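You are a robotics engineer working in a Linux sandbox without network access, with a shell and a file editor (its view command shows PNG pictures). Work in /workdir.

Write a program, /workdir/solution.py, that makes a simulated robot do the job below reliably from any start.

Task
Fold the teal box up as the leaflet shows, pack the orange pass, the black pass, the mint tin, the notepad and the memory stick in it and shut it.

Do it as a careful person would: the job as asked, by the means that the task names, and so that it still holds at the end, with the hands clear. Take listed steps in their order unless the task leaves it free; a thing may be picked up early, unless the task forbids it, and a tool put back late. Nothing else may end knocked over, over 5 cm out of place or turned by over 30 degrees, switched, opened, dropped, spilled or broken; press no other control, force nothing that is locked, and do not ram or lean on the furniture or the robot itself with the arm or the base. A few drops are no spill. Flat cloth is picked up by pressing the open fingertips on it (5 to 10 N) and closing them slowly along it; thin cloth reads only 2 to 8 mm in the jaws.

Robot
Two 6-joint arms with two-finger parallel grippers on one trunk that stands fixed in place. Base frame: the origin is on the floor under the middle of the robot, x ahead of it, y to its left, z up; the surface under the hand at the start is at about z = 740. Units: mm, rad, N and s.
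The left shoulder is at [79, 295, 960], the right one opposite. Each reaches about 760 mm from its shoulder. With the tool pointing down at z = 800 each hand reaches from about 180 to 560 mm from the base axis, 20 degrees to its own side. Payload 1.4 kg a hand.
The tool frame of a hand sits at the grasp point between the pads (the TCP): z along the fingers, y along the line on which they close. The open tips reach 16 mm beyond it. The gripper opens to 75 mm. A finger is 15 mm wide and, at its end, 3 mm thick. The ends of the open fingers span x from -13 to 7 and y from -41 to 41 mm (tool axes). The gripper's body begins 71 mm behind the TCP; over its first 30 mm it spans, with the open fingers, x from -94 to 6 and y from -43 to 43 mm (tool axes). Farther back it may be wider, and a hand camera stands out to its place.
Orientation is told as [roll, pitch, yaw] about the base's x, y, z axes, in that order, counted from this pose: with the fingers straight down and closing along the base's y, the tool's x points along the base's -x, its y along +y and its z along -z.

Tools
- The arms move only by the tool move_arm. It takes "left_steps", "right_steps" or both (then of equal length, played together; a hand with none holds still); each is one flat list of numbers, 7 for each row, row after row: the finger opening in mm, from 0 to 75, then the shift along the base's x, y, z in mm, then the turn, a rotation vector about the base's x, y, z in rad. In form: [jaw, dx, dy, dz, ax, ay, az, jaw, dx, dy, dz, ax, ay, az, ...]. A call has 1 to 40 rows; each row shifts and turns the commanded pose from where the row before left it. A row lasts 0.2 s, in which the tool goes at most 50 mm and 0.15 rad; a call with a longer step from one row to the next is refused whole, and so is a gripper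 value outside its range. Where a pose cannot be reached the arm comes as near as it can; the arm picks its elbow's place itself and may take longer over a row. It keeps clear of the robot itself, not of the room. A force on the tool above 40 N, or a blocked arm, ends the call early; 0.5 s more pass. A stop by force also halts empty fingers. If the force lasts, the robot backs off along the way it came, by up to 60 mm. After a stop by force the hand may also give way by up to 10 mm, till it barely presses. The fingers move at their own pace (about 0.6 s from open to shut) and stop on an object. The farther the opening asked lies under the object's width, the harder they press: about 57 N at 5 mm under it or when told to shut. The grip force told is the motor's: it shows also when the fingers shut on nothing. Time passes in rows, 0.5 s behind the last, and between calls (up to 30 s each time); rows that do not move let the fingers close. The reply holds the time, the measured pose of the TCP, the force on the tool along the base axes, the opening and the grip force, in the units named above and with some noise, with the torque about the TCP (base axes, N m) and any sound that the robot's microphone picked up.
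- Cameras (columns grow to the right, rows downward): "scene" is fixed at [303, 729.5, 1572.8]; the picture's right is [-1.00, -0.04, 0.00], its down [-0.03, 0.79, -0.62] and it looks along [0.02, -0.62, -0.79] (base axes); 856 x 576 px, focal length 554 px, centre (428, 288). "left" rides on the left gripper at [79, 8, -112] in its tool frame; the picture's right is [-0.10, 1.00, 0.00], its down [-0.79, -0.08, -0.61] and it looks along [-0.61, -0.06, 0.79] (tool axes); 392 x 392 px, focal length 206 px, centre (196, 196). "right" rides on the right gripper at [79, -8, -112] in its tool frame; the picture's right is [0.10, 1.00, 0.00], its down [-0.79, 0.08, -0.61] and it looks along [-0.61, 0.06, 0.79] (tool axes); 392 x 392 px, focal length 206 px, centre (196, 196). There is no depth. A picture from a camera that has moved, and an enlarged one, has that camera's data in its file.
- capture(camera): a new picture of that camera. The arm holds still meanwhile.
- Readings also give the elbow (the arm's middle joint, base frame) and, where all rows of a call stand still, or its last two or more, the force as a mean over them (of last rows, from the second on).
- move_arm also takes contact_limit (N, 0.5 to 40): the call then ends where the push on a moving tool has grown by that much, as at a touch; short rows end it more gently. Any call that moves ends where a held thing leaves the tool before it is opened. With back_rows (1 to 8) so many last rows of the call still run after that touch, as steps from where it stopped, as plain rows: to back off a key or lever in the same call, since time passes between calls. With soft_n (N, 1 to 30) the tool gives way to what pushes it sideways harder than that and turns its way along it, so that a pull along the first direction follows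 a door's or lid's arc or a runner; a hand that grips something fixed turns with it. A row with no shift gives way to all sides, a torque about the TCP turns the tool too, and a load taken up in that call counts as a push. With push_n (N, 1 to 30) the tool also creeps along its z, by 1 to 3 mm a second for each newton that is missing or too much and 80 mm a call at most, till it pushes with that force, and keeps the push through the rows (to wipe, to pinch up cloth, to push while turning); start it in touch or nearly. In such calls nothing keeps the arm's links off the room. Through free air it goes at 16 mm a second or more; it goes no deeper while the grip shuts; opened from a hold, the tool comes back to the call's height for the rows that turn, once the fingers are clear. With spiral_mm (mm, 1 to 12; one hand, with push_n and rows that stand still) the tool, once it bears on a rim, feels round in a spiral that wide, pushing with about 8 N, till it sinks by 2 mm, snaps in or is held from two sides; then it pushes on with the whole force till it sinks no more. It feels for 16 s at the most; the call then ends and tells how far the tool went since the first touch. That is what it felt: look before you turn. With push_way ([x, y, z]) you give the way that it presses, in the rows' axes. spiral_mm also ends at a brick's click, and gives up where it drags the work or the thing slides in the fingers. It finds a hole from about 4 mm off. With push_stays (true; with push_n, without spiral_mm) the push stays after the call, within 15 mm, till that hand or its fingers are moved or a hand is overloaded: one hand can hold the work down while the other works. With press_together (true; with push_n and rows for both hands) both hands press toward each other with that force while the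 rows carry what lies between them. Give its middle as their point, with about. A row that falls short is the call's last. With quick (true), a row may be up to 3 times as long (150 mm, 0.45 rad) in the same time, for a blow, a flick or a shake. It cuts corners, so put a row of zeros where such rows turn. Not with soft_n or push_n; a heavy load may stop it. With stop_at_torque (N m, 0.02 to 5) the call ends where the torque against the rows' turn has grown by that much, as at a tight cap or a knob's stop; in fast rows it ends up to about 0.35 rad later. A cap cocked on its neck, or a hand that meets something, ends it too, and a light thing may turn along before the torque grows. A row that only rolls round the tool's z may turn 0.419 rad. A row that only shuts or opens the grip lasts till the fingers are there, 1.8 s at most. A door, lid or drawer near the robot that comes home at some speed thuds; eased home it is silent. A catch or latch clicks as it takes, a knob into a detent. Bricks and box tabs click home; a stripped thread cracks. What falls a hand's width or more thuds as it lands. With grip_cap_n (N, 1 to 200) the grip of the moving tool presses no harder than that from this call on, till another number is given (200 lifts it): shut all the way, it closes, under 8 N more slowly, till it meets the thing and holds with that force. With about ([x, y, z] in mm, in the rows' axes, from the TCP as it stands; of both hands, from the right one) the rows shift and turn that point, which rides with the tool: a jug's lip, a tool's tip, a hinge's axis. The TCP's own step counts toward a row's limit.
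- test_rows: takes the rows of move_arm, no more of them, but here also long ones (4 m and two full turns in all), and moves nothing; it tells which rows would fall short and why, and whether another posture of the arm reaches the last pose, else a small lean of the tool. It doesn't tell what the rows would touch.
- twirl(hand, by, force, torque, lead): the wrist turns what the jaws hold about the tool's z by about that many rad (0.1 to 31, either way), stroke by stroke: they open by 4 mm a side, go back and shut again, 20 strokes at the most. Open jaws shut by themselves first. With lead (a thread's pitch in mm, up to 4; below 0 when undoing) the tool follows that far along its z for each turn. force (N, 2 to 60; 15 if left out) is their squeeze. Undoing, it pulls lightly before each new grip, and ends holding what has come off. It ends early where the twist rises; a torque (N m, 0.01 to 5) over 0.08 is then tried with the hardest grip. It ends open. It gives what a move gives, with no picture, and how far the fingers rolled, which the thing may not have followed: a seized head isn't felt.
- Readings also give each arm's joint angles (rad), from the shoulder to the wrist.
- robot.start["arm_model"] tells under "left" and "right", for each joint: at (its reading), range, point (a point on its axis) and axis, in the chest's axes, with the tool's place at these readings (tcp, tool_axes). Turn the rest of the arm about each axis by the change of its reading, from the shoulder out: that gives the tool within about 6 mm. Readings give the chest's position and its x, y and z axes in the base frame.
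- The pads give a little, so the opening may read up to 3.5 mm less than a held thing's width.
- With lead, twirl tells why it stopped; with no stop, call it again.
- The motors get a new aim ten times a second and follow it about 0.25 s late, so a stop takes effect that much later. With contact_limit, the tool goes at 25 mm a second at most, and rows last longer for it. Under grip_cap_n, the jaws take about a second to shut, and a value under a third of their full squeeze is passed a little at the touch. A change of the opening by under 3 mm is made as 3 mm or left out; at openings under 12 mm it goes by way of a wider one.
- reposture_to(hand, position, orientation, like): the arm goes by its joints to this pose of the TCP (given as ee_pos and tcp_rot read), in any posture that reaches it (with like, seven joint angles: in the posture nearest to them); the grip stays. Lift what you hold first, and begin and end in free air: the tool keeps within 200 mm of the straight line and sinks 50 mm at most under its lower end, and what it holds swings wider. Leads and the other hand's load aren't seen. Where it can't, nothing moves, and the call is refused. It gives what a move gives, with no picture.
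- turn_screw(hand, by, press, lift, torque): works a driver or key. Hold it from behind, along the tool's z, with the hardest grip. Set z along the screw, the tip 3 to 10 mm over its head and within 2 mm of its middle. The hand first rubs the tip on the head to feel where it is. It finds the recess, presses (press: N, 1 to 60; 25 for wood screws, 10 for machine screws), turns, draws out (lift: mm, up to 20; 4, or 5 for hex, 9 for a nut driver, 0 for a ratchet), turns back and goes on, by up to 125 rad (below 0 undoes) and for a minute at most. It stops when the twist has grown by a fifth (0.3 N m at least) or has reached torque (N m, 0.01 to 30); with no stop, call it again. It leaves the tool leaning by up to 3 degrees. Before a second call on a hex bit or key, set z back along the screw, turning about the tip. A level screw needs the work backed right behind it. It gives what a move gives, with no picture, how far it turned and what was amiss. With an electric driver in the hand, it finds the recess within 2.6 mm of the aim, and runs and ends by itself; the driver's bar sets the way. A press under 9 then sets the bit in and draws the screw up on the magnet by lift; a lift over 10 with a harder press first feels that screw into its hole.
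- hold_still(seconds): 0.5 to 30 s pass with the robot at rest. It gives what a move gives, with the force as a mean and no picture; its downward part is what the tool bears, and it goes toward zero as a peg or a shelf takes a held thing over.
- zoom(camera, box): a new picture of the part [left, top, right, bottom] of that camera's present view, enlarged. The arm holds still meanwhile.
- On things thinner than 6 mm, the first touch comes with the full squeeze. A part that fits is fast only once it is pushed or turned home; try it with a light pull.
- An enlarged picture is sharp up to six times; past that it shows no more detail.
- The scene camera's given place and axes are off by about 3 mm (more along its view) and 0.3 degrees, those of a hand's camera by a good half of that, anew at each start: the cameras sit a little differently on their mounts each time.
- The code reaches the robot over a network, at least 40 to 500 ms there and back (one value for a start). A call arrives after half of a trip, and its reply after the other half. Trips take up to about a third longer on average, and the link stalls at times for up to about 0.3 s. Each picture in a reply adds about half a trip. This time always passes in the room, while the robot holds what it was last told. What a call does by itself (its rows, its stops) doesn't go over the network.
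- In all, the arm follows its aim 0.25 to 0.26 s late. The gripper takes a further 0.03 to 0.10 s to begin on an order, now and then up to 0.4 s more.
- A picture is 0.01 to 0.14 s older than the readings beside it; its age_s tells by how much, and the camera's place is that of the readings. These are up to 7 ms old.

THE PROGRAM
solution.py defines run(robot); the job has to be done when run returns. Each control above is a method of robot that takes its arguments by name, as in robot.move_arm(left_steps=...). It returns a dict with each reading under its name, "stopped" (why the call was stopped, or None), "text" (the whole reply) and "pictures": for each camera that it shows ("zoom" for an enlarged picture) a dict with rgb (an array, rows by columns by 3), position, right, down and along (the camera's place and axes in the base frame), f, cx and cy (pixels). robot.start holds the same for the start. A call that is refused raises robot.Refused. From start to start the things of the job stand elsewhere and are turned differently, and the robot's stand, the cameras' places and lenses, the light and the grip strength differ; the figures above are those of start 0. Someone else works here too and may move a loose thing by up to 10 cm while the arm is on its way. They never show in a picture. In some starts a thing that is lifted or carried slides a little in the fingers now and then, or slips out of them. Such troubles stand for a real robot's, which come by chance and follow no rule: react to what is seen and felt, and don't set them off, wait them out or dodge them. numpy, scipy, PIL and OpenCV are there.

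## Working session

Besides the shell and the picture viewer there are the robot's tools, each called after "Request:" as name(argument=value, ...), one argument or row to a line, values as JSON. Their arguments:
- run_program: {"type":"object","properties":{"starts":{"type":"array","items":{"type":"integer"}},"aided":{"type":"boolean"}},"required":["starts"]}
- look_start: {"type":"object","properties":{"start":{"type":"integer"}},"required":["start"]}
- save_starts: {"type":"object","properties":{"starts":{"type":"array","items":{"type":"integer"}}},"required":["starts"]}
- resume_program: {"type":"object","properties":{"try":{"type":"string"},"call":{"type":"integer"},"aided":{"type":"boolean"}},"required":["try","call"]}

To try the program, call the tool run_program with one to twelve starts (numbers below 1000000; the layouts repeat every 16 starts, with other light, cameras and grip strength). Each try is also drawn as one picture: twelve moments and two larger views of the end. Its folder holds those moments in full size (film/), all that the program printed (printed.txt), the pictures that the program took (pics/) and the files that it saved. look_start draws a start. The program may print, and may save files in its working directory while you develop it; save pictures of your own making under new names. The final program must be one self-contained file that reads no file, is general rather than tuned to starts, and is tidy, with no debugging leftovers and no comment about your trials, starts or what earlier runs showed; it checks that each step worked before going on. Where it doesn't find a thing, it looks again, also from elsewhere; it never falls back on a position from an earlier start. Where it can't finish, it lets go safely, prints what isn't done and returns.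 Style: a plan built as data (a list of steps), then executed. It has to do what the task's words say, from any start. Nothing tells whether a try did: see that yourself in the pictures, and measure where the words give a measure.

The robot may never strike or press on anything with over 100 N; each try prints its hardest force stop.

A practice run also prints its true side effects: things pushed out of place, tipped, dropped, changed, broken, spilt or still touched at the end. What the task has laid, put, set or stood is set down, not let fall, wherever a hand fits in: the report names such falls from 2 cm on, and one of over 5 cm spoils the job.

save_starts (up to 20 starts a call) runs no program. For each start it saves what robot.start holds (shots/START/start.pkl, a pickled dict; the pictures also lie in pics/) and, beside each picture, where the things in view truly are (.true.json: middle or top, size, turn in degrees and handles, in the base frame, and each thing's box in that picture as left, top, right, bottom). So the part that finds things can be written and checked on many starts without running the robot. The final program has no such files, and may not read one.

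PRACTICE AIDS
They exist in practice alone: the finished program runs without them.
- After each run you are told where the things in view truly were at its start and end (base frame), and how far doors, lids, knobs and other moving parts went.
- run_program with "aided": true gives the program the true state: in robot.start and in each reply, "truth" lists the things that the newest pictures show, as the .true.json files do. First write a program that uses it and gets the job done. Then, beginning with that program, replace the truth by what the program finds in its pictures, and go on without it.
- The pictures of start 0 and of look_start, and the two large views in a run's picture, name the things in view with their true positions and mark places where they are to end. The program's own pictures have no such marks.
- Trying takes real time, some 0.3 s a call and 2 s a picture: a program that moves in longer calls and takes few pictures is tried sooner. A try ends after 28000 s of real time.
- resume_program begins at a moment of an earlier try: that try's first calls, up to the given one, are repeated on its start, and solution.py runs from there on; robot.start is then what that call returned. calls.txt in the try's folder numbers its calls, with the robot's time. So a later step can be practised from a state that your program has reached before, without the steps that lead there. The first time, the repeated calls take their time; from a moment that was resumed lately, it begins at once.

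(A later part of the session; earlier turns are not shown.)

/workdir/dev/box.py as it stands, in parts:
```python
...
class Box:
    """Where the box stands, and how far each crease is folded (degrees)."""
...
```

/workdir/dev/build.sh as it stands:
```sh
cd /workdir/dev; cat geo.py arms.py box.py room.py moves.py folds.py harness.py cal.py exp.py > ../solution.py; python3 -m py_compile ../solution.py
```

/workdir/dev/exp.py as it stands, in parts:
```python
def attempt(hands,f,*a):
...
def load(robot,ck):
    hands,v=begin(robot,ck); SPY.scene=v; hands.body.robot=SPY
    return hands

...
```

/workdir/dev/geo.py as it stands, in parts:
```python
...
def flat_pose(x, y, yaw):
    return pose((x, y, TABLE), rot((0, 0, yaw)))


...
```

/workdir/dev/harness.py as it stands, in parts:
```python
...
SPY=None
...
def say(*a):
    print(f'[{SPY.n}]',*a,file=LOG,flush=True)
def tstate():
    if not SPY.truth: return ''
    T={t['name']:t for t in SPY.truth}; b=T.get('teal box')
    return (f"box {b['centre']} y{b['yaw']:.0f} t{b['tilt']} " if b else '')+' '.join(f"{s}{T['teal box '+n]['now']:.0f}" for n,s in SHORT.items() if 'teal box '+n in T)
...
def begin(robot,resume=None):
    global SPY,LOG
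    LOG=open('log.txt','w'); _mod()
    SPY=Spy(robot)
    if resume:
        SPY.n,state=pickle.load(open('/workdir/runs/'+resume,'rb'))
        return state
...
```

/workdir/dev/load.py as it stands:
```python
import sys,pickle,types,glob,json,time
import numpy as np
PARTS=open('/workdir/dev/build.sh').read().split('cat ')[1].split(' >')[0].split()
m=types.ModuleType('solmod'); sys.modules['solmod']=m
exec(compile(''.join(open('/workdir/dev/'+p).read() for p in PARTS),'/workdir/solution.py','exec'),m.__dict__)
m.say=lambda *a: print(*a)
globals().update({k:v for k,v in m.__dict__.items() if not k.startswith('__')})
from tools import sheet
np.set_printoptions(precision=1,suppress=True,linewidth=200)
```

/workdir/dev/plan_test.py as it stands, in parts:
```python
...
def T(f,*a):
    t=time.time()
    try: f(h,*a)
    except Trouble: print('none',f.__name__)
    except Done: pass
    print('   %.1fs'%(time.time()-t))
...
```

```bash
cd /workdir/dev; cat folds.py
```

```text
# ---------------------------------------------------------------- folding

CHAINS = {"front wall": ("front wall", "wall top", "inner wall"), "back wall": ("back wall", "lid")}


def standing(point, r):
    """The pose in which the closed fingers stand on a point."""
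    return at(point + UP * (16 * r[2, 2] - (FINGER_EDGES @ r[2]).min()), r)


def holds(hands, name, spots, states, push, drag=0.0):
    """Ways to press on a flat panel with the closed fingertips while the box goes through some states."""
    strokes = []
    for (hand, arm), (x, y, dislike) in grid(hands.arm.items(), spots):
        places = np.array([put(state.poses[name], (x, y, CARD / 2)) for state in states])
        ways = [FREE] + [unit(step) for step in np.diff(places, axis=0)]
        for yaw, (lean, toward) in grid((-90, -45, 0, 45, 90), [(0, 0)] + list(grid((18, 34), (-70, -25, 25, 70)))):
            press = [Point(standing(p, tool(bearing(arm, p) + yaw, lean, bearing(arm, p) + toward)), push + drag * way, 8, state, way)
                     for p, way, state in zip(places, ways, states)]
            first, last = press[0], press[-1]
            strokes.append(Stroke(hand, 0, [name], dislike + lean / 400, come=[first.hover(), first.clear(9 * UP), first.clear(FREE, 3)],
                                  press=press, leave=[last.clear(FREE, 8), last.clear(9 * UP), last.hover()]))
            strokes[-1].tag = (x, y, yaw, lean, toward)
    return strokes


def pin_spots(name, load, place):
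    """Spots on a flat panel from which a press holds it against a lifting load at a place (the panel's axes)."""
    low, high = BOUNDS[NAMES.index(name), :, :2]
    spots = []
    for spot in grid(*[np.linspace(a + 30, b - 30, 4) for a, b in zip(low, high)]):
        centre = (24 * vec(*spot) - load * place[:2]) / (24 - load)
        margin = min((centre - low).min(), (high - centre).min())
        if margin > 10:
            spots.append((*spot, max(0, 35 - margin) / 150))
    return spots


def for_both(strokes):
    both = [copy.copy(s) for s in strokes for _ in HANDS]
    for s, hand in zip(both, itertools.cycle(HANDS)):
        s.hand = hand
    return both


def leaning(crease, yaw, out, along):
    """The tool turned by yaw in a level crease's axes, its fingers swung outward and along the crease (degrees)."""
    return crease[:3, :3] @ rot((0, -np.radians(out), 0)) @ rot((np.radians(along), 0, 0)) @ tool(yaw)


def take_hold(hands, work, hold):
    hands.arrive({s.hand: s.poses[0] for s in (hold, work)}, {s.hand: s.jaw for s in (hold, work)})
    peek(hands)
    hands.follow(hold.hand, hold.come[1:] + (hold.press if hold.jaw else hold.press[:1]), grip_cap_n=20 if hold.jaw else 200)
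    hands.follow(work.hand, work.come[1:])


def let_go(hands, work, hold):
    hands.relax(work.hand, work.leave)
    hands.relax(hold.hand, hold.leave)


class Straddle:
    """Open fingers over a short panel: one stands on its parent, back from the crease, the other moves the panel."""

    def __init__(self, box, name, yaw, lean, along):
        self.box, self.name, self.yaw, self.lean, self.along = box, name, yaw, lean, along
        self.names = (name, "inner wall") if name == "wall top" else (name,)
        self.length = sum(LENGTH[name] for name in self.names)
        self.back = min(9, 63 - self.length)

    def angle(self):
        return sum(self.box.angles[name] for name in self.names)

    def point(self, back, swing, width, angle=None, press=22.0, thrust=0.0, squeeze=0.0, rock=0.0):
        crease = self.box.creases[self.name]
        r = leaning(crease, self.yaw, swing, self.lean + rock)
        heel = vec(-np.clip(20 * r[2, 0] * np.cos(np.radians(swing)), -6, 6), -np.sign(r[:, 1] @ crease[:3, 0]) * (width / 2 + 3), 16)
        state = self.box if angle is None else self.box.folded(dict.fromkeys(self.names, angle / len(self.names)))
        return Point(at(put(crease, (-back - 3, self.along, CARD / 2)), r, heel), -press * UP - thrust * crease[:3, 0], 8,
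                     state, None, width - squeeze)

    def land(self, back, width):
        first = self.point(back, -3.5, width)
        return [first.clear(8 * UP), first.clear(FREE, 3), first]

    def pry(self, back, width, rest):
        """Lifts the panel by the grip of one pad on its edge."""
        return [self.point(back, swing, width, rest + swing + 6, thrust=3, squeeze=7) for swing in np.linspace(-3, 29, 7)]

    def rocking(self, back, width):
        """Lets the gripped edge walk up the pad."""
        return [self.point(back, -2, width, thrust=2, squeeze=10, rock=rock) for rock in (4, 8, 8, 0, -8, -8, 0, 8, 8, 0, -8, -8, 0, 0)]

    def over(self, back, angle):
        """The point at which the moving finger has pushed the panel past upright to an angle."""
        a = np.radians(angle)
        arc = np.degrees(np.arctan2(0.65 * back * np.sin(a) - CARD * np.cos(a), back + 0.65 * back * np.cos(a)))
        swing = min(angle - 90, 30, arc if angle > 130 else 90)
        width = (CARD / 2 * (1 + np.cos(a)) + back * np.sin(a)) / np.sin(a - np.radians(swing))
        return self.point(back, swing, width, angle, squeeze=2)

    def release(self, back, swing, width, jaw):
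        opening = [self.point(back, swing, w, press=16) for w in np.linspace(width, jaw, int(max(jaw - width, 0)) // 9 + 2)[1:]]
        return opening + opening[-1:] + [opening[-1].clear(FREE, 8), opening[-1].clear(8 * UP)]


def fold_strokes(box, name, peak):
    strokes = []
    for yaw, lean, along in grid((-90, 90), (-12, 0, 12), (-40, 0, 40) if name != "wall top" else (-15, 0, 15)):
        hand = Straddle(box, name, yaw, lean, along)
        jaw = min(hand.length + 22, 75)
        land = hand.land(hand.back, jaw)
        turn = [hand.pry(hand.back, jaw - 13, 0)[-1], hand.over(12, 120)]
        turn += [hand.over(44, 125), hand.over(44, peak)] if peak > 120 else []
        strokes.append(Stroke(None, jaw, [PANELS[name][0], *hand.names], abs(lean) / 30 + abs(along) / 1000,
                              come=[land[0].hover(), land[0], land[2]], turn=turn, leave=[hand.point(12, 5, 75, 70).hover(80)]))
        strokes[-1].straddle, strokes[-1].tag = hand, (yaw, lean, along)
    return for_both(strokes)


def fold(hands, name, peak, enough):
    """Folds a short panel with one hand, in a few strokes."""
    work = hands.choose(fold_strokes(hands.room.box, name, peak))
    hand, arm, fingers = work.hand, hands.arm[work.hand], work.straddle
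    def rep(what):
        t = inv(fingers.box.creases[name]) @ arm.now()
        s = np.sign(t[0, 1])
        say(what, *[tangle(n) for n in fingers.names], 'w', arm.width, 'G', hands.body.reply[hand+'_grip_force'], 'a', np.degrees(np.arctan2(t[0, 2], -t[2, 2])).round(), 'in', put(t, (0, -s * arm.width / 2, 16)).round(),
            'F', arm.force.round(), tstate()[5:17],tstate()[26:30])

    hands.alone(work)
    peek(hands, hand)
    for _ in range(6):
        rest = fingers.angle()
        span = fingers.length * np.cos(np.radians(rest))
        if rest < 52:
            back = min(63 - span, 9 if rest < 5 else 14)
            jaw = min(back + span + 13, 75)
            grip = fingers.point(back, -3.5, span + back, thrust=3, squeeze=8)
            hands.follow(hand, fingers.land(back, jaw) + [grip] * 4, grip_cap_n=15)
            rep('grip')
            for _ in range(4 if rest > 5 else 0):
                before = arm.width
                if before < back + 0.78 * fingers.length:
                    break
                hands.follow(hand, fingers.rocking(back, before))
                rep('rock')
            if arm.width < back + 0.78 * fingers.length:
                hands.follow(hand, [fingers.point(back, -2, width, thrust=2, squeeze=5) for width in np.arange(arm.width, back + 3, -4)])
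                rep('shut')
            hands.follow(hand, fingers.pry(back, arm.width, rest))
            rep('pry')
            hands.follow(hand, fingers.release(back, 29, arm.width, jaw))
        else:
            back = min(46, 66 - span)
            over = [fingers.over(back, angle) for angle in np.arange(peak, 89, -6)]
            closing = [fingers.point(back, 0, width, squeeze=1) for width in np.arange(70, back + 2, -5)]
            hands.follow(hand, fingers.land(back, 75) + closing + over[::-1] + over[:1] * 2, grip_cap_n=18)
            rep('over')
            hands.follow(hand, over[1::2] + fingers.release(back, 0, back + 2, 75))
        from_truth(hands, False); fingers.box = hands.room.box
        say('rest', fingers.angle())
        if fingers.angle() > enough:
            break
    hands.follow(hand, [Point(arm.goal).hover(90)])


def floor_holds(hands, states, press=14):
    return holds(hands, "floor", pin_spots("floor", 0, FREE), states, -press * UP)


def wall_holds(box, name):
    """Ways to hold a side wall between the jaws."""
    strokes = []
    for yaw, tilt, along in grid((-90, 90), (-32, -16, 0, 16, 32), (-70, -50, 50, 70)):
        r = leaning(box.creases[name], yaw, box.angles[name] - 90, tilt)
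        grip = Point(at(put(box.poses[name], (26, along, 0)), r), box=box, pace=10)
        strokes.append(Stroke(None, 26, [name], abs(tilt) / 400, come=[grip.hover(80), grip, grip], leave=[grip._replace(jaw=26)] * 4 + [grip.hover(80)],
                              press=[grip._replace(jaw=1)] * 6 + [grip._replace(jaw=1, push=-6 * UP)]))
        strokes[-1].tag = (yaw, tilt, along)
    return for_both(strokes)


def raise_front(hands, peak):
    """Wedges the closed fingers under the front wall and pushes it up."""
    box = hands.room.box
    crease, strokes = box.creases["front wall"], []
    states = [box.folded({"front wall": angle}) for angle in np.linspace(max(box.angles["front wall"], 15), peak, 8)]
    for yaw, lean, tilt, along in grid((-90, 90), (20, 30), (-18, 0, 18), (-25, 0, 25)):
        r = leaning(crease, yaw, -lean, tilt)
        push = [Point(touching(state, "front wall", r, put(state.poses["front wall"], (42, along, -CARD / 2)), crease[:3, 0]),
                      state.poses["front wall"][:3, 2] * moment(box, "front wall", state.angles["front wall"]) / 42, 6, state,
                      state.poses["front wall"][:3, 2]) for state in states]
        first = Point(standing(put(crease, (125, along, 2)), r), box=box)
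        under = Point(standing(put(crease, (55, along, 2)), r), pace=7, box=states[0])
        last = push[3].clear(45 * crease[:3, 0])._replace(box=sprung(box, states[-1]))
        strokes.append(Stroke(None, 0, CHAINS["front wall"], abs(tilt) / 100, come=[first.hover(), first.clear(8 * UP), first.clear(FREE, 4)],
                              push=[under] + push, leave=[push[4].clear(FREE), last, last.clear(30 * crease[:3, 0] + 70 * UP)]))
        strokes[-1].tag = (yaw, lean, tilt, along)
    work, hold = hands.choose(for_both(strokes), floor_holds(hands, [box, states[-1]]))
    take_hold(hands, work, hold)
    hands.follow(work.hand, work.push[:-1])
    hands.trace(work.hand, work.push[-1], 2)
    hands.body.take(hands.body.robot.hold_still(seconds=8))
    report(hands, "front wall", work.hand)
    let_go(hands, work, hold)


def roll_over(hands):
    """Rolls the inner wall over the ears with one finger while the other backs the front wall, and pinches it home."""
    box = hands.room.box
    crease, strokes = box.creases["front wall"], []
    outward = crease[:3, 0]
    front, bend = box.angles["front wall"], box.angles["wall top"] + box.angles["inner wall"]
    # the front wall's angle, the bend of its top, the spot on the inner wall, the tool's lean, the other finger's gap
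    steps = [(front, bend, 22, 25, 70), ((front + 80) / 2, (bend + 80) / 2, 22, 25, 70), (80, 80, 22, 25, 70), (80, 100, 22, 25, 45),
             (87, 100, 22, 22, 4), (89, 118, 28, 15, 2), (90, 135, 32, 8, 2), (90, 150, 34, 2, 1), (90, 165, 35, 0, 0), (90, 180, 35, 0, 0)]
    for yaw, tilt, along in grid((-90, 90), (-18, 0, 18), (-20, 0, 20)):
        points = []
        for front, bend, spot, lean, slack in steps:
            state = box.folded({"front wall": front, "wall top": bend / 2, "inner wall": bend / 2})
            r = leaning(crease, yaw, -lean, tilt)
            normal = state.poses["inner wall"][:3, 2]
            tip = put(state.poses["inner wall"], (spot, along, -CARD / 2))
            edge = 3 * np.clip((110 - bend) / 40, 0, 1)
            width = np.clip(((crease[:3, 3] - tip) @ outward + CARD / 2 + slack) / np.cos(np.radians(lean)), 9, 75)
            heel = vec(-np.clip(20 * r[2, 0], -6, 6), -np.sign(r[:, 1] @ outward) * (width / 2 + edge), 16)
            force = 5 * (bend > 80) * (normal if slack > 10 else normal * (0, 0, 1))
            points.append(Point(at(tip, r, heel), force, 5, state, normal, width))
        first, last = points[0].clear(14 * outward), points[-1].clear(FREE)._replace(jaw=60)
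        strokes.append(Stroke(None, 75, CHAINS["front wall"], abs(tilt) / 100, come=[first.hover(125), first], roll=points,
                              leave=[last, last, last, last.hover(120)]))
        strokes[-1].tag = (yaw, tilt, along)
    work, hold = hands.choose(for_both(strokes), floor_holds(hands, [box, box]))
    take_hold(hands, work, hold)
    for point in work.roll:
        hands.follow(work.hand, [point], grip_cap_n=20)
        report(hands, "front wall", work.hand, 'w', hands.arm[work.hand].width, [tangle(n) for n in NAMES[1:5]], hands.body.heard)
    hands.follow(work.hand, [work.roll[-1]._replace(jaw=6.5)] * 5)
    report(hands, "front wall", work.hand, 'w', hands.arm[work.hand].width, [tangle(n) for n in NAMES[1:5]], hands.body.heard)
    let_go(hands, work, hold)


def pushing(box, name, peak, r, spot, count=8):
    """The points at which the closed fingers push a panel round, at a spot of it."""
    points = []
    for angle in np.r_[np.linspace(box.angles[name], peak - 8, count), peak]:
        state = box.folded({name: angle})
        way = state.poses[name][:3, 2]
        force = moment(box, name, angle) / spot[0] + ("side" in name) * np.interp(angle, (135, 150), (0, 11))
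        points.append(Point(touching(state, name, r, put(state.poses[name], (*spot, 0)), -way), force * way, 6, state, way))
    return points


def push_strokes(box, name, peak):
    """Ways to push an ear or a raised side round."""
    if "ear" in name:
        options = [(box.frame[:3, :3] @ tool(yaw, *lean), (40, np.sign(box.poses[name][2, 1]) * 4), lean[0] / 150, (yaw, *lean))
                   for yaw, lean in grid(range(0, 360, 45), [(0, 0)] + list(grid((18,), range(0, 360, 45))))]
    else:
        options = [(leaning(box.creases[name], yaw, -lean, tilt), (40, along), abs(tilt) / 150 + abs(lean - 10) / 150, (yaw, lean, tilt, along))
                   for yaw, lean, tilt, along in grid((-90, -60, 60, 90), (-10, 0, 10, 20), (-18, 0, 18), (-45, 0, 45))]
    strokes = []
    for r, spot, dislike, tag in options:
        push = pushing(box, name, peak, r, spot)
        after = sprung(box, push[-1].box)
        back = pushing(after.folded({name: after.angles[name] - 10}), name, peak, r, spot, 3)[2::-1]
        back = [point.clear(FREE, 10) for point in back]
        first, last = (point.clear(-14 * unit(point.way * (1, 1, 0))) for point in (push[0], back[-1]))
        strokes.append(Stroke(None, 0, [name], dislike, come=[first.hover(85), first], push=push, leave=back + [last, last.hover(85)]))
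        strokes[-1].tag = tag
    return for_both(strokes)


def push(hands, name, peak, seconds=0):
    box = hands.room.box
    if "ear" in name:
        held = box.folded({PANELS[name][0]: 85})
        work, hold = hands.choose(push_strokes(held, name, peak), wall_holds(held, PANELS[name][0]))
    else:
        work, hold = hands.choose(push_strokes(box, name, peak), floor_holds(hands, [box, box.folded({name: peak})]))
    take_hold(hands, work, hold)
    hands.follow(work.hand, work.push[:-2])
    hands.trace(work.hand, work.push[-2])
    hands.trace(work.hand, work.push[-1], 1)
    report(hands, name, work.hand)
    if seconds:
        hands.body.take(hands.body.robot.hold_still(seconds=seconds))
        report(hands, name, work.hand, tangle(PANELS[name][0]), hands.arm[hold.hand].width)
    let_go(hands, work, hold)
    hands.room.box = box.folded({name: rest_after(peak)})


def slide(hands, frame):
    """Slides the box to another place with one hand pressed on its floor and the other on its lid."""
    box = hands.room.box
    middle = pose((0, 110, 0))
    states = [box] + [Box(step @ inv(middle), box.angles) for step in between(box.frame @ middle, frame @ middle, 40, 0.2, 2)]
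    pair = hands.choose(holds(hands, "floor", list(grid((-30, 30), (-40, 20), [0])), states, -8 * UP, 4),
                        holds(hands, "lid", list(grid((60, 120), (-30, 30), [0])), states, -8 * UP, 4), together=True)
    hands.arrive({s.hand: s.poses[0] for s in pair}, dict.fromkeys(HANDS, 0))
    hands.must(hands.body.move({s.hand: s.come[1:] + s.press[:1] for s in pair}))
    hands.must(hands.body.move({s.hand: s.press[1:] for s in pair}))
    hands.must(hands.body.move({s.hand: s.leave for s in pair}))
    hands.room.box = states[-1]
```

```bash
cd /workdir/dev; cat harness.py cal.py exp.py; cat plan_test.py setmain.py lg.sh pics.py
```

```text
import pickle, os, sys, time, traceback
np.set_printoptions(precision=1, suppress=True, linewidth=220)
SHORT={'left side':'Ls','right side':'Rs','left front ear':'Lf','right front ear':'Rf','left back ear':'Lb','right back ear':'Rb','front wall':'F','wall top':'T','inner wall':'I','back wall':'B','lid':'Lid','left lid wing':'Lw','right lid wing':'Rw','lid flap':'Fl'}
class Spy:
    """dev wrapper: counts calls, logs"""
    def __init__(self, robot, n=0):
        self.r=robot; self.n=n; self.start=robot.start; self.Refused=robot.Refused; self.truth=robot.start.get('truth'); self.log=[]
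    def __getattr__(self, name):
        def call(**kw):
            self.n+=1
            r=getattr(self.r,name)(**kw)
            self.truth=r.get('truth',self.truth)
            self.log.append((self.n,name,kw,{k:v for k,v in r.items() if k!='pictures'}))
            for k,p in r.get('pictures',{}).items():
                cv2.imwrite(f'm_{self.n}_{k}.jpg',np.asarray(p['rgb'])[...,::-1]); self.last=p
            return r
        return call
    def __getstate__(self): return {}
    def __setstate__(self,s): pass
SPY=None
LOG=None
def say(*a):
    print(f'[{SPY.n}]',*a,file=LOG,flush=True)
def tstate():
    if not SPY.truth: return ''
    T={t['name']:t for t in SPY.truth}; b=T.get('teal box')
    return (f"box {b['centre']} y{b['yaw']:.0f} t{b['tilt']} " if b else '')+' '.join(f"{s}{T['teal box '+n]['now']:.0f}" for n,s in SHORT.items() if 'teal box '+n in T)
import types
def _mod():
    m=types.ModuleType('solmod'); sys.modules['solmod']=m
    for n,c in list(globals().items()):
        if isinstance(c,type) and c.__module__ in ('<run_path>','solution','solmod','__main__'): c.__module__='solmod'; setattr(m,n,c)
def checkpoint(name,state):
    pickle.dump((SPY.n,state),open(f'ck_{name}.pkl','wb')); say('CHECKPOINT',name)
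def begin(robot,resume=None):
    global SPY,LOG
    LOG=open('log.txt','w'); _mod()
    SPY=Spy(robot)
    if resume:
        SPY.n,state=pickle.load(open('/workdir/runs/'+resume,'rb'))
        return state
def snap(body,centre,size=170):
    c=SPY.scene; d=np.asarray(centre)-c.pose[:3,3]; x,y=c.project(np.asarray(centre,float)); s=size*c.f/(d@c.pose[:3,2])
    return body.look('scene',[float(v) for v in (max(0,x-1.45*s),max(0,y-s),min(856,x+1.45*s),min(576,y+s))])
def true_flat(truth):
    LOCAL={'teal box':(0,0),'teal box lid flap':(0,317.7),'teal box lid':(0,144.5),'teal box right lid wing':(102,231.2),'teal box left lid wing':(-102,231.2),'teal box left side':(-106.6,0),'teal box right side':(106.6,0),'teal box left back ear':(-133.8,88.3),'teal box right back ear':(133.8,88.3),'teal box left front ear':(-133.8,-88.3),'teal box right front ear':(133.8,-88.3),'teal box back wall':(0,91.7),'teal box front wall':(0,-91.7),'teal box wall top':(0,-145),'teal box inner wall':(0,-151.7)}
    T={t['name']:t for t in truth}
    ok=[n for n in T if n in LOCAL and abs(T[n].get('pivot',T[n].get('centre'))[2]-741.5)<1.6]
    if len(ok)<3: return flat_pose(*T['teal box']['centre'][:2],np.radians(T['teal box']['yaw']))
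    A=np.array([LOCAL[n] for n in ok]); B=np.array([T[n].get('pivot',T[n].get('centre'))[:2] for n in ok])
    a,b=A-A.mean(0),B-B.mean(0)
    yaw=np.arctan2((a[:,0]*b[:,1]-a[:,1]*b[:,0]).sum(),(a*b).sum())
    return flat_pose(*(B.mean(0)-rot((0,0,yaw))[:2,:2]@A.mean(0)),yaw)
def run(robot):
    try:
        main(robot)
    except Exception:
        LOG.write(''.join(traceback.format_exc().splitlines(True)[-6:])); print('EXC')
    finally:
        pickle.dump(SPY.log,open('calls.pkl','wb')); pickle.dump(VIEWS,open('views.pkl','wb')); LOG.close()
def tangle(name):
    T={t['name']:t for t in SPY.truth}
    return T.get('teal box '+name,{}).get('now')
def report(hands,name,hand,*more):
    a=hands.arm[hand]
    say(*[f'{SHORT[n]}={tangle(n)}' for n in CHAINS.get(name,[name])],'tip',put(inv(hands.room.box.frame)@a.now(),TIP).round(),'lag',hands.lag(hand).round(),'trim',np.linalg.norm(a.trim[:3]).round(),'F',a.force.round(),*more)
def from_truth(hands,look=True):
    if look: peek(hands); keep(hands,'scene',snap(hands.body,put(hands.room.box.frame,(0,60,20)),230))
    T={t['name']:t for t in SPY.truth}
    ang={n:T['teal box '+n]['now'] for n in NAMES if 'teal box '+n in T}
    box=hands.room.box.folded(ang); local=Box(np.eye(4),box.angles)
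    A=[local.creases[n][:2,3] for n in ang]; B=[T['teal box '+n]['pivot'][:2] for n in ang]
    if 'teal box' in T: A.append((0,0)); B.append(T['teal box']['centre'][:2])
    A,B=np.array(A),np.array(B); frame=box.frame
    if len(A)>2:
        a,b=A-A.mean(0),B-B.mean(0)
        yaw=np.arctan2((a[:,0]*b[:,1]-a[:,1]*b[:,0]).sum(),(a*b).sum())
        frame=flat_pose(*(B.mean(0)-rot((0,0,yaw))[:2,:2]@A.mean(0)),yaw)
    hands.room.box=Box(frame,box.angles); say('TRUTH',tstate()) if look else None

VIEWS=[]
def keep(hands,camera,view):
    VIEWS.append(dict(n=SPY.n,camera=camera,picture=SPY.last,pose=view.pose,truth=SPY.truth,frame=hands.room.box.frame,angles=hands.room.box.angles,
                      arms={h:(a.now(),a.width) for h,a in hands.arm.items()},errors={h:a.errors for h,a in hands.arm.items()}))
def peek(hands,*cams):
    for c in cams or HANDS:
        keep(hands,c,hands.body.look(c))

PARK = {"left": pose((260, 470, 990), tool(0)), "right": pose((260, -470, 990), tool(0))}

def survey_poses(arm, frame, count=9):
    """Varied poses from which the hand's camera sees much of the blank's outline."""
    marks = put(frame, outline_marks(20)[0])
    mount = vec(79, 8 * arm.side, -112)
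    rng = np.random.default_rng(1)
    options = []
    while len(options) < 60:
        r = tool(-arm.side * 45 + rng.uniform(-75, 75), rng.uniform(0, 30), rng.uniform(0, 360))
        target = put(frame, (rng.uniform(-100, 100), rng.uniform(-150, 250), 0))
        eye = target - r @ vec(-0.3, 0, 0.95) * rng.uniform(210, 330)
        goal = pose(eye - r @ mount, r)
        d = (marks - eye) @ r
        seen = (np.abs(d[:, 1]) < 0.8 * d[:, 2]) & (d[:, 0] < 0.08 * d[:, 2]) & (d[:, 0] > -0.65 * d[:, 2])
        if (goal[2, 3] > 830 and 220 < goal[0, 3] < frame[0, 3] + 50 and arm.side * goal[1, 3] > -170
                and seen.sum() > 22 and arm.reach(goal) > 0.3):
            options.append(goal)
    apart = lambda a, b: np.linalg.norm(gap(a, b) * (1, 1, 1, 250, 250, 250))
    chosen = [max(options, key=lambda p: p[2, 3] + 300 * -p[2, 2])]
    while len(chosen) < count:
        chosen.append(max(options, key=lambda p: min(apart(p, c) for c in chosen)))
    tour = [chosen.pop(0)]
    while chosen:
        tour.append(chosen.pop(int(np.argmin([apart(tour[-1], p) for p in chosen]))))
    return tour

def calibrate(body, frame):
    for hand, arm in body.arm.items():
        shots = []
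        for goal in survey_poses(arm, frame):
            body.go(hand, goal)
            view = body.look(hand)
            edges = match_outline(view, frame)
            if edges:
                shots.append((view, edges))
                if len(shots) in (1, 3):
                    fit_arm(arm, shots, frame)
        misfit = fit_arm(arm, shots, frame)
        while misfit.max() > 0.9 and len(shots) > 4:
            say('drop', misfit)
            shots.pop(misfit.argmax())
            misfit = fit_arm(arm, shots, frame)
        say(hand, misfit, (arm.errors - Arm.USUAL) / Arm.SPREAD)
        body.go(hand, PARK[hand])

def bearing(arm, p):
    return np.degrees(np.arctan2(p[1] - 300 * arm.side, p[0] - 60))

def attempt(hands,f,*a):
    for k in range(2):
        try:
            f(hands,*a); break
        except Trouble as e:
            say('TROUBLE',e)
            hands.retreat()
            from_truth(hands)
    else: raise Trouble('gave up')
    from_truth(hands); checkpoint(f'{SPY.n}',(hands,SPY.scene))

def load(robot,ck):
    hands,v=begin(robot,ck); SPY.scene=v; hands.body.robot=SPY
    return hands

def main(robot):
    hands=load(robot,'042_start0/ck_189.pkl')
    attempt(hands,push,'right side',155,12)
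    for n in ('left front ear','left back ear'): attempt(hands,push,n,136,10)
    attempt(hands,slide,flat_pose(330,-95,np.radians(10)))
    for n in ('right front ear','right back ear'): attempt(hands,push,n,136,10)
    attempt(hands,slide,flat_pose(370,-100,np.radians(0)))
    attempt(hands,fold,'wall top',110,25)
    attempt(hands,raise_front,100)
    attempt(hands,roll_over)
from load import *
class Done(Exception): pass
def stop(*a): raise Done
m.take_hold=stop; m.Hands.alone=stop
def T(f,*a):
    t=time.time()
    try: f(h,*a)
    except Trouble: print('none',f.__name__)
    except Done: pass
    print('   %.1fs'%(time.time()-t))
n,(h,v)=pickle.load(open('/workdir/runs/'+sys.argv[1],'rb'))
def S(**k): h.room.box=h.room.box.folded({n:k[s] for n,s in SHORT.items() if s in k})
exec(sys.stdin.read())
import sys
s=open('/workdir/dev/exp.py').read()
s=s[:s.index('def main')]+'def main(robot):\n'+''.join('    '+l+'\n' for l in sys.stdin.read().splitlines())
open('/workdir/dev/exp.py','w').write(s)
import os; os.system('cd /workdir/dev && sh build.sh')
d=$(ls -d /workdir/runs/* | tail -1); echo $d; cut -c1-${1:-230} $d/log.txt
import sys,glob,os
from tools import *
d=glob.glob(f'/workdir/runs/{sys.argv[1]}*')[0]
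a=int(sys.argv[2]); b=int(sys.argv[3]) if len(sys.argv)>3 else 9999
cols=int(sys.argv[4]) if len(sys.argv)>4 else 3
kinds=sys.argv[5].split(',') if len(sys.argv)>5 else ['zoom','scene','left','right']
ims=[]
for f in sorted(glob.glob(d+'/m_*.jpg'),key=lambda f:int(os.path.basename(f).split('_')[1])):
    _,n,k=os.path.basename(f)[:-4].split('_')
    if a<=int(n)<=b and k in kinds:
        im=np.array(Image.open(f).convert('RGB')); im=(255*(im/255.)**.7).astype('u1')
        im=cv2.resize(im,(int(im.shape[1]*340/im.shape[0]),340),interpolation=cv2.INTER_AREA); cv2.putText(im,n,(3,18),0,.6,(255,0,0),2); ims.append(im)
sheet(ims[:12],'/tmp/a.png',cols); print(len(ims))
```

```bash
cd /workdir/dev; python setmain.py <<E
hands=load(robot,'043_start0/ck_208.pkl')
attempt(hands,slide,flat_pose(420,-100,np.radians(0)))
for n in ('left front ear','left back ear'): attempt(hands,push,n,142,10)
attempt(hands,slide,flat_pose(330,-110,np.radians(0)))
for n in ('right front ear','right back ear'): attempt(hands,push,n,142,10)
attempt(hands,slide,flat_pose(375,-100,np.radians(0)))
attempt(hands,fold,'wall top',110,25)
attempt(hands,raise_front,100)
attempt(hands,roll_over)
E
python plan_test.py 043_start0/ck_208.pkl <<E
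h.room.box=Box(flat_pose(410,-100,0),h.room.box.angles)
T(push,'left front ear',142)
T(push,'left back ear',142)
h.room.box=Box(flat_pose(430,-60,0),h.room.box.angles)
T(push,'left front ear',142)
T(push,'left back ear',142)
E
```

```text
choose 0.75 right [315  18 135] 1.00 left [ 90  32 -50] 1.00
   1.1s
choose 0.26 left [ 45  18 270] 0.42 right [-90 -16  70] 0.72
   1.2s
choose 0.8 right [315  18  90] 1.00 left [ 90  32 -50] 1.00
   1.1s
choose 0.26 left [ 45  18 270] 0.42 right [-90 -16  70] 0.72
   1.3s
```

View /workdir/start0/pics/000_scene.png

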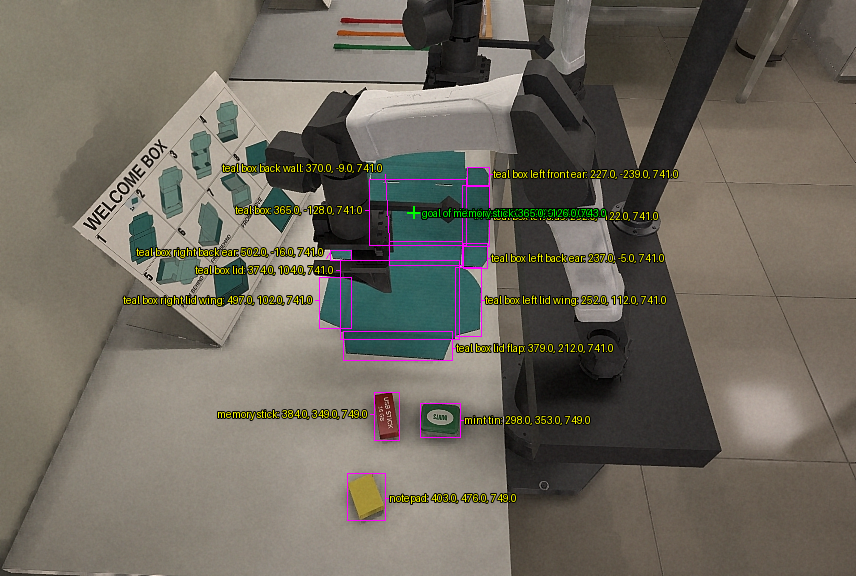

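Request:
resume_program(
  try="runs/043_start0",
  call=208,
  aided=true,
)

```text
start 0: the program ran to its end; ended at 1035 s after 168 calls; force stops 0; side effects: none; picture: runs/044_start0/film.png
truly, at the start (base frame, mm): teal box middle [365.0, -128.0, 741.0], turned -2.0 degrees; orange pass middle [271.0, -389.0, 748.0], turned -129.0 degrees; teal box inside top [365.0, -126.0, 743.0], turned -2.0 degrees; black pass middle [449.0, -418.0, 748.0], turned 164.0 degrees; mint tin middle [298.0, 353.0, 749.0], turned -4.0 degrees; notepad middle [403.0, 476.0, 749.0], turned -64.0 degrees; memory stick middle [384.0, 349.0, 749.0], turned 103.0 degrees; teal box lid flap middle [379.0, 212.0, 741.0], turned to 0.0 degrees (shut 90.0, open 0.0); teal box lid middle [374.0, 104.0, 741.0], turned to 0.0 degrees (shut 90.0, open 0.0); teal box right lid wing middle [497.0, 102.0, 741.0], turned to 0.0 degrees (shut 90.0, open 0.0); teal box left lid wing middle [252.0, 112.0, 741.0], turned to 0.0 degrees (shut 90.0, open 0.0); teal box left side middle [232.0, -122.0, 741.0], turned to 0.0 degrees (shut 90.0, open 0.0); teal box left back ear middle [237.0, -5.0, 741.0], turned to 0.0 degrees (shut 90.0, open 0.0); teal box back wall middle [370.0, -9.0, 741.0], turned to -0.0 degrees (shut 90.0, open 0.0); teal box left front ear middle [227.0, -239.0, 741.0], turned to -0.0 degrees (shut 90.0, open 0.0); teal box right back ear middle [502.0, -16.0, 741.0], turned to 0.0 degrees (shut 90.0, open 0.0)
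truly, at the end (base frame, mm): teal box middle [376.0, -104.0, 741.0], turned 0.0 degrees; orange pass middle [271.0, -389.0, 748.0], turned -129.0 degrees; teal box inside top [376.0, -102.0, 743.0], turned 0.0 degrees; black pass middle [449.0, -418.0, 748.0], turned 164.0 degrees; mint tin middle [298.0, 353.0, 749.0], turned -4.0 degrees; notepad middle [403.0, 476.0, 749.0], turned -64.0 degrees; memory stick middle [384.0, 349.0, 749.0], turned 103.0 degrees; teal box inner wall middle [377.0, -205.0, 805.0], turned to 35.1 degrees (shut 90.0, open 0.0); teal box left back ear middle [298.0, -12.0, 767.0], turned to 82.0 degrees (shut 90.0, open 0.0); teal box wall top middle [377.0, -227.0, 787.0], turned to 56.4 degrees (shut 90.0, open 0.0); teal box back wall middle [375.0, 14.0, 743.0], turned to 2.3 degrees (shut 90.0, open 0.0); teal box front wall middle [377.0, -212.0, 762.0], turned to 51.9 degrees (shut 90.0, open 0.0); teal box left side middle [270.0, -105.0, 768.0], turned to 91.4 degrees (shut 90.0, open 0.0); teal box right back ear middle [452.0, -12.0, 767.0], turned to 83.6 degrees (shut 90.0, open 0.0); teal box left front ear middle [300.0, -194.0, 767.0], turned to 88.4 degrees (shut 90.0, open 0.0); teal box right front ear middle [453.0, -193.0, 767.0], turned to 88.1 degrees (shut 90.0, open 0.0)
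truly, parts that move: teal box lid flap turns from 90 (shut) to 0 (open) degrees: 0 at the start, 0 to 86.7 on the way, 86.5 at the end; teal box lid turns from 90 (shut) to 0 (open) degrees: 0 at the start, 0 to 0 on the way, 0 at the end; teal box right lid wing turns from 90 (shut) to 0 (open) degrees: 0 at the start, 0 to 84.8 on the way, 84.7 at the end; teal box left lid wing turns from 90 (shut) to 0 (open) degrees: 0 at the start, 0 to 87 on the way, 86.9 at the end; teal box left side turns from 90 (shut) to 0 (open) degrees: 0 at the start, 0 to 94.9 on the way, 91.4 at the end; teal box left back ear turns from 90 (shut) to 0 (open) degrees: 0 at the start, -40.2 to 139.3 on the way, 82 at the end; teal box back wall turns from 90 (shut) to 0 (open) degrees: -0 at the start, -0 to 19.8 on the way, 2.3 at the end; teal box left front ear turns from 90 (shut) to 0 (open) degrees: -0 at the start, -40.2 to 140.8 on the way, 88.4 at the end
```

```bash
sh /workdir/dev/lg.sh 170 | grep -v CHECKP
```

```text
/workdir/runs/044_start0
[208] choose 1.0 right [-30 -40 -90   0   0] 1.00 left [ 60 -30 -90   0   0] 1.00
[216] TRUTH box [413.0, -100.0, 742.0] y-3 t0 Ls95 Lf-40 Rb-26 F0 T0 B-0 Lid0 Rw85 Fl87
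[216] choose 0.75 right [315  18 135] 1.00 left [ 90  32 -50] 1.00
[225] Lf=140.8 tip [-81. -63.  36.] lag [2. 1. 1.] trim 3.0 F [ 1. -0. -0.]
[226] Lf=140.8 tip [-81. -63.  36.] lag [2. 1. 1.] trim 3.0 F [ 1. -1. -1.] 85.0 2.2
[231] TRUTH box [410.0, -99.0, 742.0] y-2 t0 Ls85 Lf84 Rf-22 Lb-40 F0 T0 I-0 B0 Lw87
[231] choose 0.25 left [ 45  18 270] 0.41 right [-90 -16  70] 0.54
[240] Lb=139.3 tip [-80.  62.  37.] lag [ 2. -0. -0.] trim 2.0 F [-1.  2.  0.]
[241] Lb=139.2 tip [-80.  62.  37.] lag [ 2. -0. -0.] trim 2.0 F [-1.  2.  0.] 85.0 2.5
[246] TRUTH box [406.0, -100.0, 742.0] y-3 t0 Ls85 Lf81 Lb83 Rb-26 F0 T0 I0 B-0 Lid0 Lw87
[246] choose 1.0 right [-30 -40 -90   0   0] 1.00 left [ 60 -30 -90   0   0] 1.00
[254] TRUTH box [346.0, -105.0, 742.0] y0 t0 Ls85 Lf81 F0 T0 B-0 Lid0 Lw87 Rw85 Fl87
[254] choose 0.42 right [315  18  90] 1.00 left [-90 -32  50] 1.00
[263] Rf=142.7 tip [ 80. -61.  38.] lag [-1.  0. -2.] trim 2.0 F [-3. -2.  1.]
[264] Rf=142.5 tip [ 80. -61.  38.] lag [-1.  0. -2.] trim 2.0 F [-3. -1.  1.] 84.4 2.5
[269] TRUTH box [342.0, -105.0, 742.0] y0 t0 Rs84 Lf81 Rf85 Rb-26 F0 T-0 I-0 B0 Rw85
[269] choose 0.37 left [ 45  18 270] 0.53 right [ 90  16 -70] 0.53
[281] Rb=142.3 tip [80. 64. 39.] lag [-1. -3. -2.] trim 3.0 F [-3.  4.  2.]
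[282] Rb=141.8 tip [80. 64. 39.] lag [-1. -3. -2.] trim 3.0 F [-3.  4.  1.] 84.5 2.5
[287] TRUTH box [337.0, -107.0, 742.0] y0 t0 Rs84 Lf81 Rf85 Lb82 Rb84 F0 T-0 I-0 B-0 Lid0 Rw85
[287] choose 1.0 right [-30 -40 -90   0   0] 1.00 left [ 60 -30 -90   0   0] 1.00
[295] TRUTH box [372.0, -99.0, 742.0] y0 t0 Ls85 Lf81 Rf85 Rb84 F0 B-0 Lid0 Rw85 Fl86
[295] choose 0.05 right [ 90  12 -15] 0.47
[299] grip 0.2 -0.0 w 64.1 G 11.1 a -2.0 in [ -2. -14.   4.] F [-0. -4. 25.] 372.0, -104.  y0 
[300] pry 19.0 18.3 w 59.0 G 7.7 a 31.0 in [  2. -14.   6.] F [ 0. -6. 20.] 372.0, -104.  y0 
[301] rest 6.3
[302] grip 3.5 2.9 w 63.0 G 7.4 a -2.0 in [ -2. -13.   4.] F [-0. -5. 26.] 373.0, -109.  y0 
[303] rock 4.6 4.1 w 61.9 G 9.4 a -2.0 in [ -1. -14.   4.] F [ 2. -7. 23.] 373.0, -109.  y0 
[304] rock 5.3 4.9 w 61.2 G 15.6 a -2.0 in [ -0. -14.   4.] F [ 1. -7. 23.] 373.0, -109.  y0 
[305] rock 7.3 6.7 w 60.5 G 9.8 a -2.0 in [ -0. -14.   4.] F [ 0. -5. 23.] 373.0, -109.  y0 
[306] rock 10.1 9.3 w 58.3 G 15.7 a -1.0 in [  0. -14.   4.] F [ 1. -6. 24.] 373.0, -109.  y0 
[307] pry 21.9 35.0 w 53.6 G 7.6 a 32.0 in [  4. -14.   6.] F [-1. -6. 20.] 373.0, -109.  y0 
[308] rest 17.0
[309] grip 5.2 11.8 w 62.6 G 11.5 a -2.0 in [ -4. -15.   4.] F [-3. -6. 26.] 373.0, -114.  y0 
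[310] rock 10.9 20.6 w 56.2 G 11.6 a -2.0 in [ -3. -15.   4.] F [ 2. -6. 25.] 373.0, -114.  y0 
[311] rock 17.5 27.6 w 47.5 G 1.4 a -3.0 in [ -3. -15.   4.] F [ 1. -6. 22.] 373.0, -114.  y0 
[312] shut 26.4 61.1 w 14.8 G 10.4 a -1.0 in [ -3. -15.   4.] F [ 2. -4. 25.] 373.0, -114.  y0 
[313] pry 77.1 44.5 w 7.6 G 5.4 a 31.0 in [  1. -15.   6.] F [-1. -6. 20.] 373.0, -112.  y0 
[314] rest 66.1
[318] TRUTH box [373.0, -112.0, 742.0] y0 t0 Ls85 Rs84 Lf81 Rf84 Lb82 Rb84 F-0 T37 I29
[318] choose 0.84 right [ 90  30   0 -25] 0.88 left [-26.  62.  45.   0.   0.] 1.00
[327] F=90.7 T=47.8 I=29.4 tip [-23. -76.  59.] lag [ -2. -12. -14.] trim 0.0 F [ 1. -4.  6.]
[332] TRUTH box [375.0, -98.0, 742.0] y1 t0 Ls85 Rs85 Lf84 Lb82 Rb84 F48 T38 I29 B-0
[332] choose 0.68 right [90  0  0] 0.81 left [-26.  62. -90.  34. -70.] 0.85
[339] F=48.6 T=38.0 I=29.2 tip [  -2. -144.   56.] lag [ 2. -1.  1.] trim 0.0 F [-2. -1.  1.] w 47.2 [84.9, None, 83.7, 84.7] 
[340] F=64.0 T=41.0 I=29.2 tip [  -2. -133.   57.] lag [ 2.  0. -1.] trim 0.0 F [-0. -2.  1.] w 70.9 [84.8, None, 85.6, 85.5] 
[341] F=78.8 T=45.7 I=31.7 tip [  -3. -114.   53.] lag [ 3.  0. -1.] trim 0.0 F [-1. -2.  2.] w 74.9 [84.8, None, 88.0, 87.9] 
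[342] F=80.5 T=61.7 I=41.6 tip [  -4. -106.   44.] lag [ 4. -1.  2.] trim 0.0 F [ 0. -0.  6.] w 72.0 [84.8, None, 88.2, 88.7] 
[343] F=83.9 T=62.5 I=44.1 tip [ -3. -84.  48.] lag [3. 1. 4.] trim 0.0 F [-2.  0.  1.] w 40.0 [85.1, None, 88.7, 88.8] 
[344] F=90.6 T=65.2 I=47.7 tip [ -3. -76.  43.] lag [ 3. -2. -0.] trim 0.0 F [-1. -2.  4.] w 36.4 [86.2, None, 94.9, 94.9] 
[345] F=90.6 T=69.7 I=54.6 tip [ -3. -76.  39.] lag [ 3. -2. -5.] trim 0.0 F [-3. -2.  5.] w 33.5 [87.1, None, 94.0, 94.0] 
[346] F=89.2 T=83.0 I=59.7 tip [ -3. -80.  33.] lag [ 3. -0. -6.] trim 0.0 F [-5. -4.  6.] w 26.3 [88.5, None, 91.1, 91.1] 
[347] STOP stopped in row 2 (right hand): the held thing left the tool; the commanded pose is now the measured one []
[347] TROUBLE the arm was stopped (stopped in row 2 (right hand): the held thing left the tool; the commanded pose is now the measured one)
[350] anchor left [0.4 0.3 0.5] 
[351] anchor right [-0.6 -0.8 -0.1] 
[354] TRUTH box [376.0, -112.0, 793.0] y0 t18 Ls90 Rs90 Lf90 Rf90 Lb82 Rb84 F89 T95 I57
[354] choose 0.74 right [ 90   0 -20] 1.00 left [-26.  62.  45.  18. -25.] 0.82
[361] F=49.4 T=75.2 I=44.0 tip [ -23. -114.   40.] lag [  3.   5. -18.] trim 0.0 F [ 3. -7. 12.] w 74.9 [90.5, None, 92.6, 92.9] 
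[362] F=50.2 T=75.1 I=44.0 tip [ -23. -114.   42.] lag [ 3. 10. -5.] trim 0.0 F [-0. -5.  6.] w 74.9 [90.4, None, 97.5, 97.8] 
[363] F=53.1 T=65.0 I=38.2 tip [ -19. -116.   53.] lag [-1.  3. -1.] trim 0.0 F [-0.  1. -0.] w 74.9 [90.4, None, 87.7, 87.7] 
[364] F=52.6 T=74.8 I=43.2 tip [ -20. -108.   43.] lag [0. 1. 2.] trim 0.0 F [ 2. -2.  5.] w 69.1 [90.4, None, 87.9, 88.0] 
[365] F=66.1 T=71.4 I=42.7 tip [-20. -90.  49.] lag [-0.  7.  3.] trim 0.0 F [ 1. -1.  2.] w 42.8 [90.3, None, 88.4, 88.4] 
[366] F=72.9 T=56.8 I=62.4 tip [-20. -87.  47.] lag [ 0.  8. -5.] trim 0.0 F [ 0. -6.  9.] w 37.1 [90.4, None, 90.9, 90.9] 
[367] F=78.4 T=59.2 I=63.2 tip [-20. -83.  46.] lag [  0.   5. -12.] trim 0.0 F [-3. -5. 10.] w 35.3 [91.3, None, 93.3, 93.9] 
[368] F=87.2 T=80.1 I=65.5 tip [-20. -81.  32.] lag [-0.  1. -5.] trim 0.0 F [-3. -3.  5.] w 26.3 [91.5, None, 89.5, 89.5] 
[369] F=89.1 T=96.8 I=62.7 tip [-20. -84.  28.] lag [-0. -0. -6.] trim 0.0 F [-0. -2.  5.] w 19.1 [91.4, None, 89.6, 89.6] 
[370] F=88.9 T=96.5 I=63.4 tip [-19. -85.  28.] lag [-1. -4. -8.] trim 0.0 F [4. 3. 6.] w 18.4 [91.4, None, 89.6, 89.6] 
[371] F=88.9 T=96.4 I=63.6 tip [-19. -84.  28.] lag [-1. -4. -8.] trim 0.0 F [2. 2. 7.] w 18.4 [91.4, None, 89.6, 89.6] 
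[376] TRUTH box [376.0, -104.0, 741.0] y0 t0 Ls91 Lf88 Rf88 Lb82 Rb84 F52 T56 I35 B2
```

```bash
cd /workdir/dev
python - <<E
import pickle
L=pickle.load(open('/workdir/runs/044_start0/calls.pkl','rb'))
for n,name,kw,r in L:
    if n in (345,346,347,369,370,371): print(n,name,{k:v for k,v in kw.items() if 'steps' not in k},r['right_grip_width'],r['right_grip_force'],r['stopped'], [round(x,1) for x in kw.get('right_steps',[])][:28])
for t in L[-1][3]['truth']:
    if 'inner' in t['name'] or t['name']=='teal box': print(t)
E
python setmain.py <<E
begin(robot); SPY.n=371
for cap,jaw in ((26,6.5),(34,6.5),(45,6.5),(200,6.5)):
    r=SPY.move_arm(right_steps=[jaw,0,0,0,0,0,0]*6,grip_cap_n=cap)
    say(cap,r['right_grip_width'],r['right_grip_force'],r['stopped'],tstate(),[l for l in r['text'].split('\n') if 'sound' in l or 'click' in l or 'heard' in l])
SPY.capture(camera='left'); SPY.capture(camera='right'); SPY.zoom(camera='scene',box=[340,120,520,260])
say(tstate())
E
```

```text
345 move_arm {'grip_cap_n': 20} 33.5 0.6 None [33.7, 0.4, 1.1, -2.4, -0.1, -0.0, 0.0, 33.7, 0.4, 1.1, -2.4, -0.1, -0.0, 0.0]
346 move_arm {'grip_cap_n': 20} 26.3 2.2 None [27.3, 0.5, 0.1, -1.2, -0.1, -0.0, 0.0, 27.3, 0.5, -0.0, -1.2, -0.1, -0.0, 0.0]
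347 move_arm {'grip_cap_n': 20} 18.4 8.0 stopped in row 2 (right hand): the held thing left the tool; the commanded pose is now the measured one [18.7, 0.3, -1.2, -1.1, -0.0, -0.0, 0.0, 18.7, 0.1, -1.3, -1.1, -0.0, -0.0, 0.0]
369 move_arm {'grip_cap_n': 20} 19.1 4.5 None [18.7, 0.4, -1.1, -1.3, -0.0, -0.0, 0.0, 18.7, -0.1, -1.4, -1.1, -0.0, 0.0, 0.0]
370 move_arm {'grip_cap_n': 20} 18.4 16.8 None [9.7, -3.1, -5.6, -2.5, -0.0, 0.0, 0.0, 9.7, 0.3, -3.4, -0.2, 0.0, 0.0, -0.0]
371 move_arm {} 18.4 15.2 None [6.5, 0.1, 0.1, 0.3, 0.0, -0.0, -0.0, 6.5, 0.3, 0.1, -0.1, 0.0, -0.0, 0.0, 6.5, -0.3, -0.0, 0.1, 0.0, 0.0, 0.0, 6.5, 0.2, 0.1, -0.1, -0.0, 0.0, 0.0]
{'name': 'teal box', 'centre': [376.0, -104.0, 741.0], 'size': [213.0, 183.0, 3.0], 'yaw': 0.0, 'tilt': 0, 'foot_top_z': [740.0, 743.0]}
{'name': 'teal box inner wall', 'centre': [377.0, -205.0, 805.0], 'handles': [[377.0, -191.0, 816.0]], 'moves': 'turns', 'axis': [-1.0, -0.01, 0.0], 'pivot': [377.0, -226.0, 790.0], 'now': 35.1, 'shut_open': [90.0, 0.0]}
```

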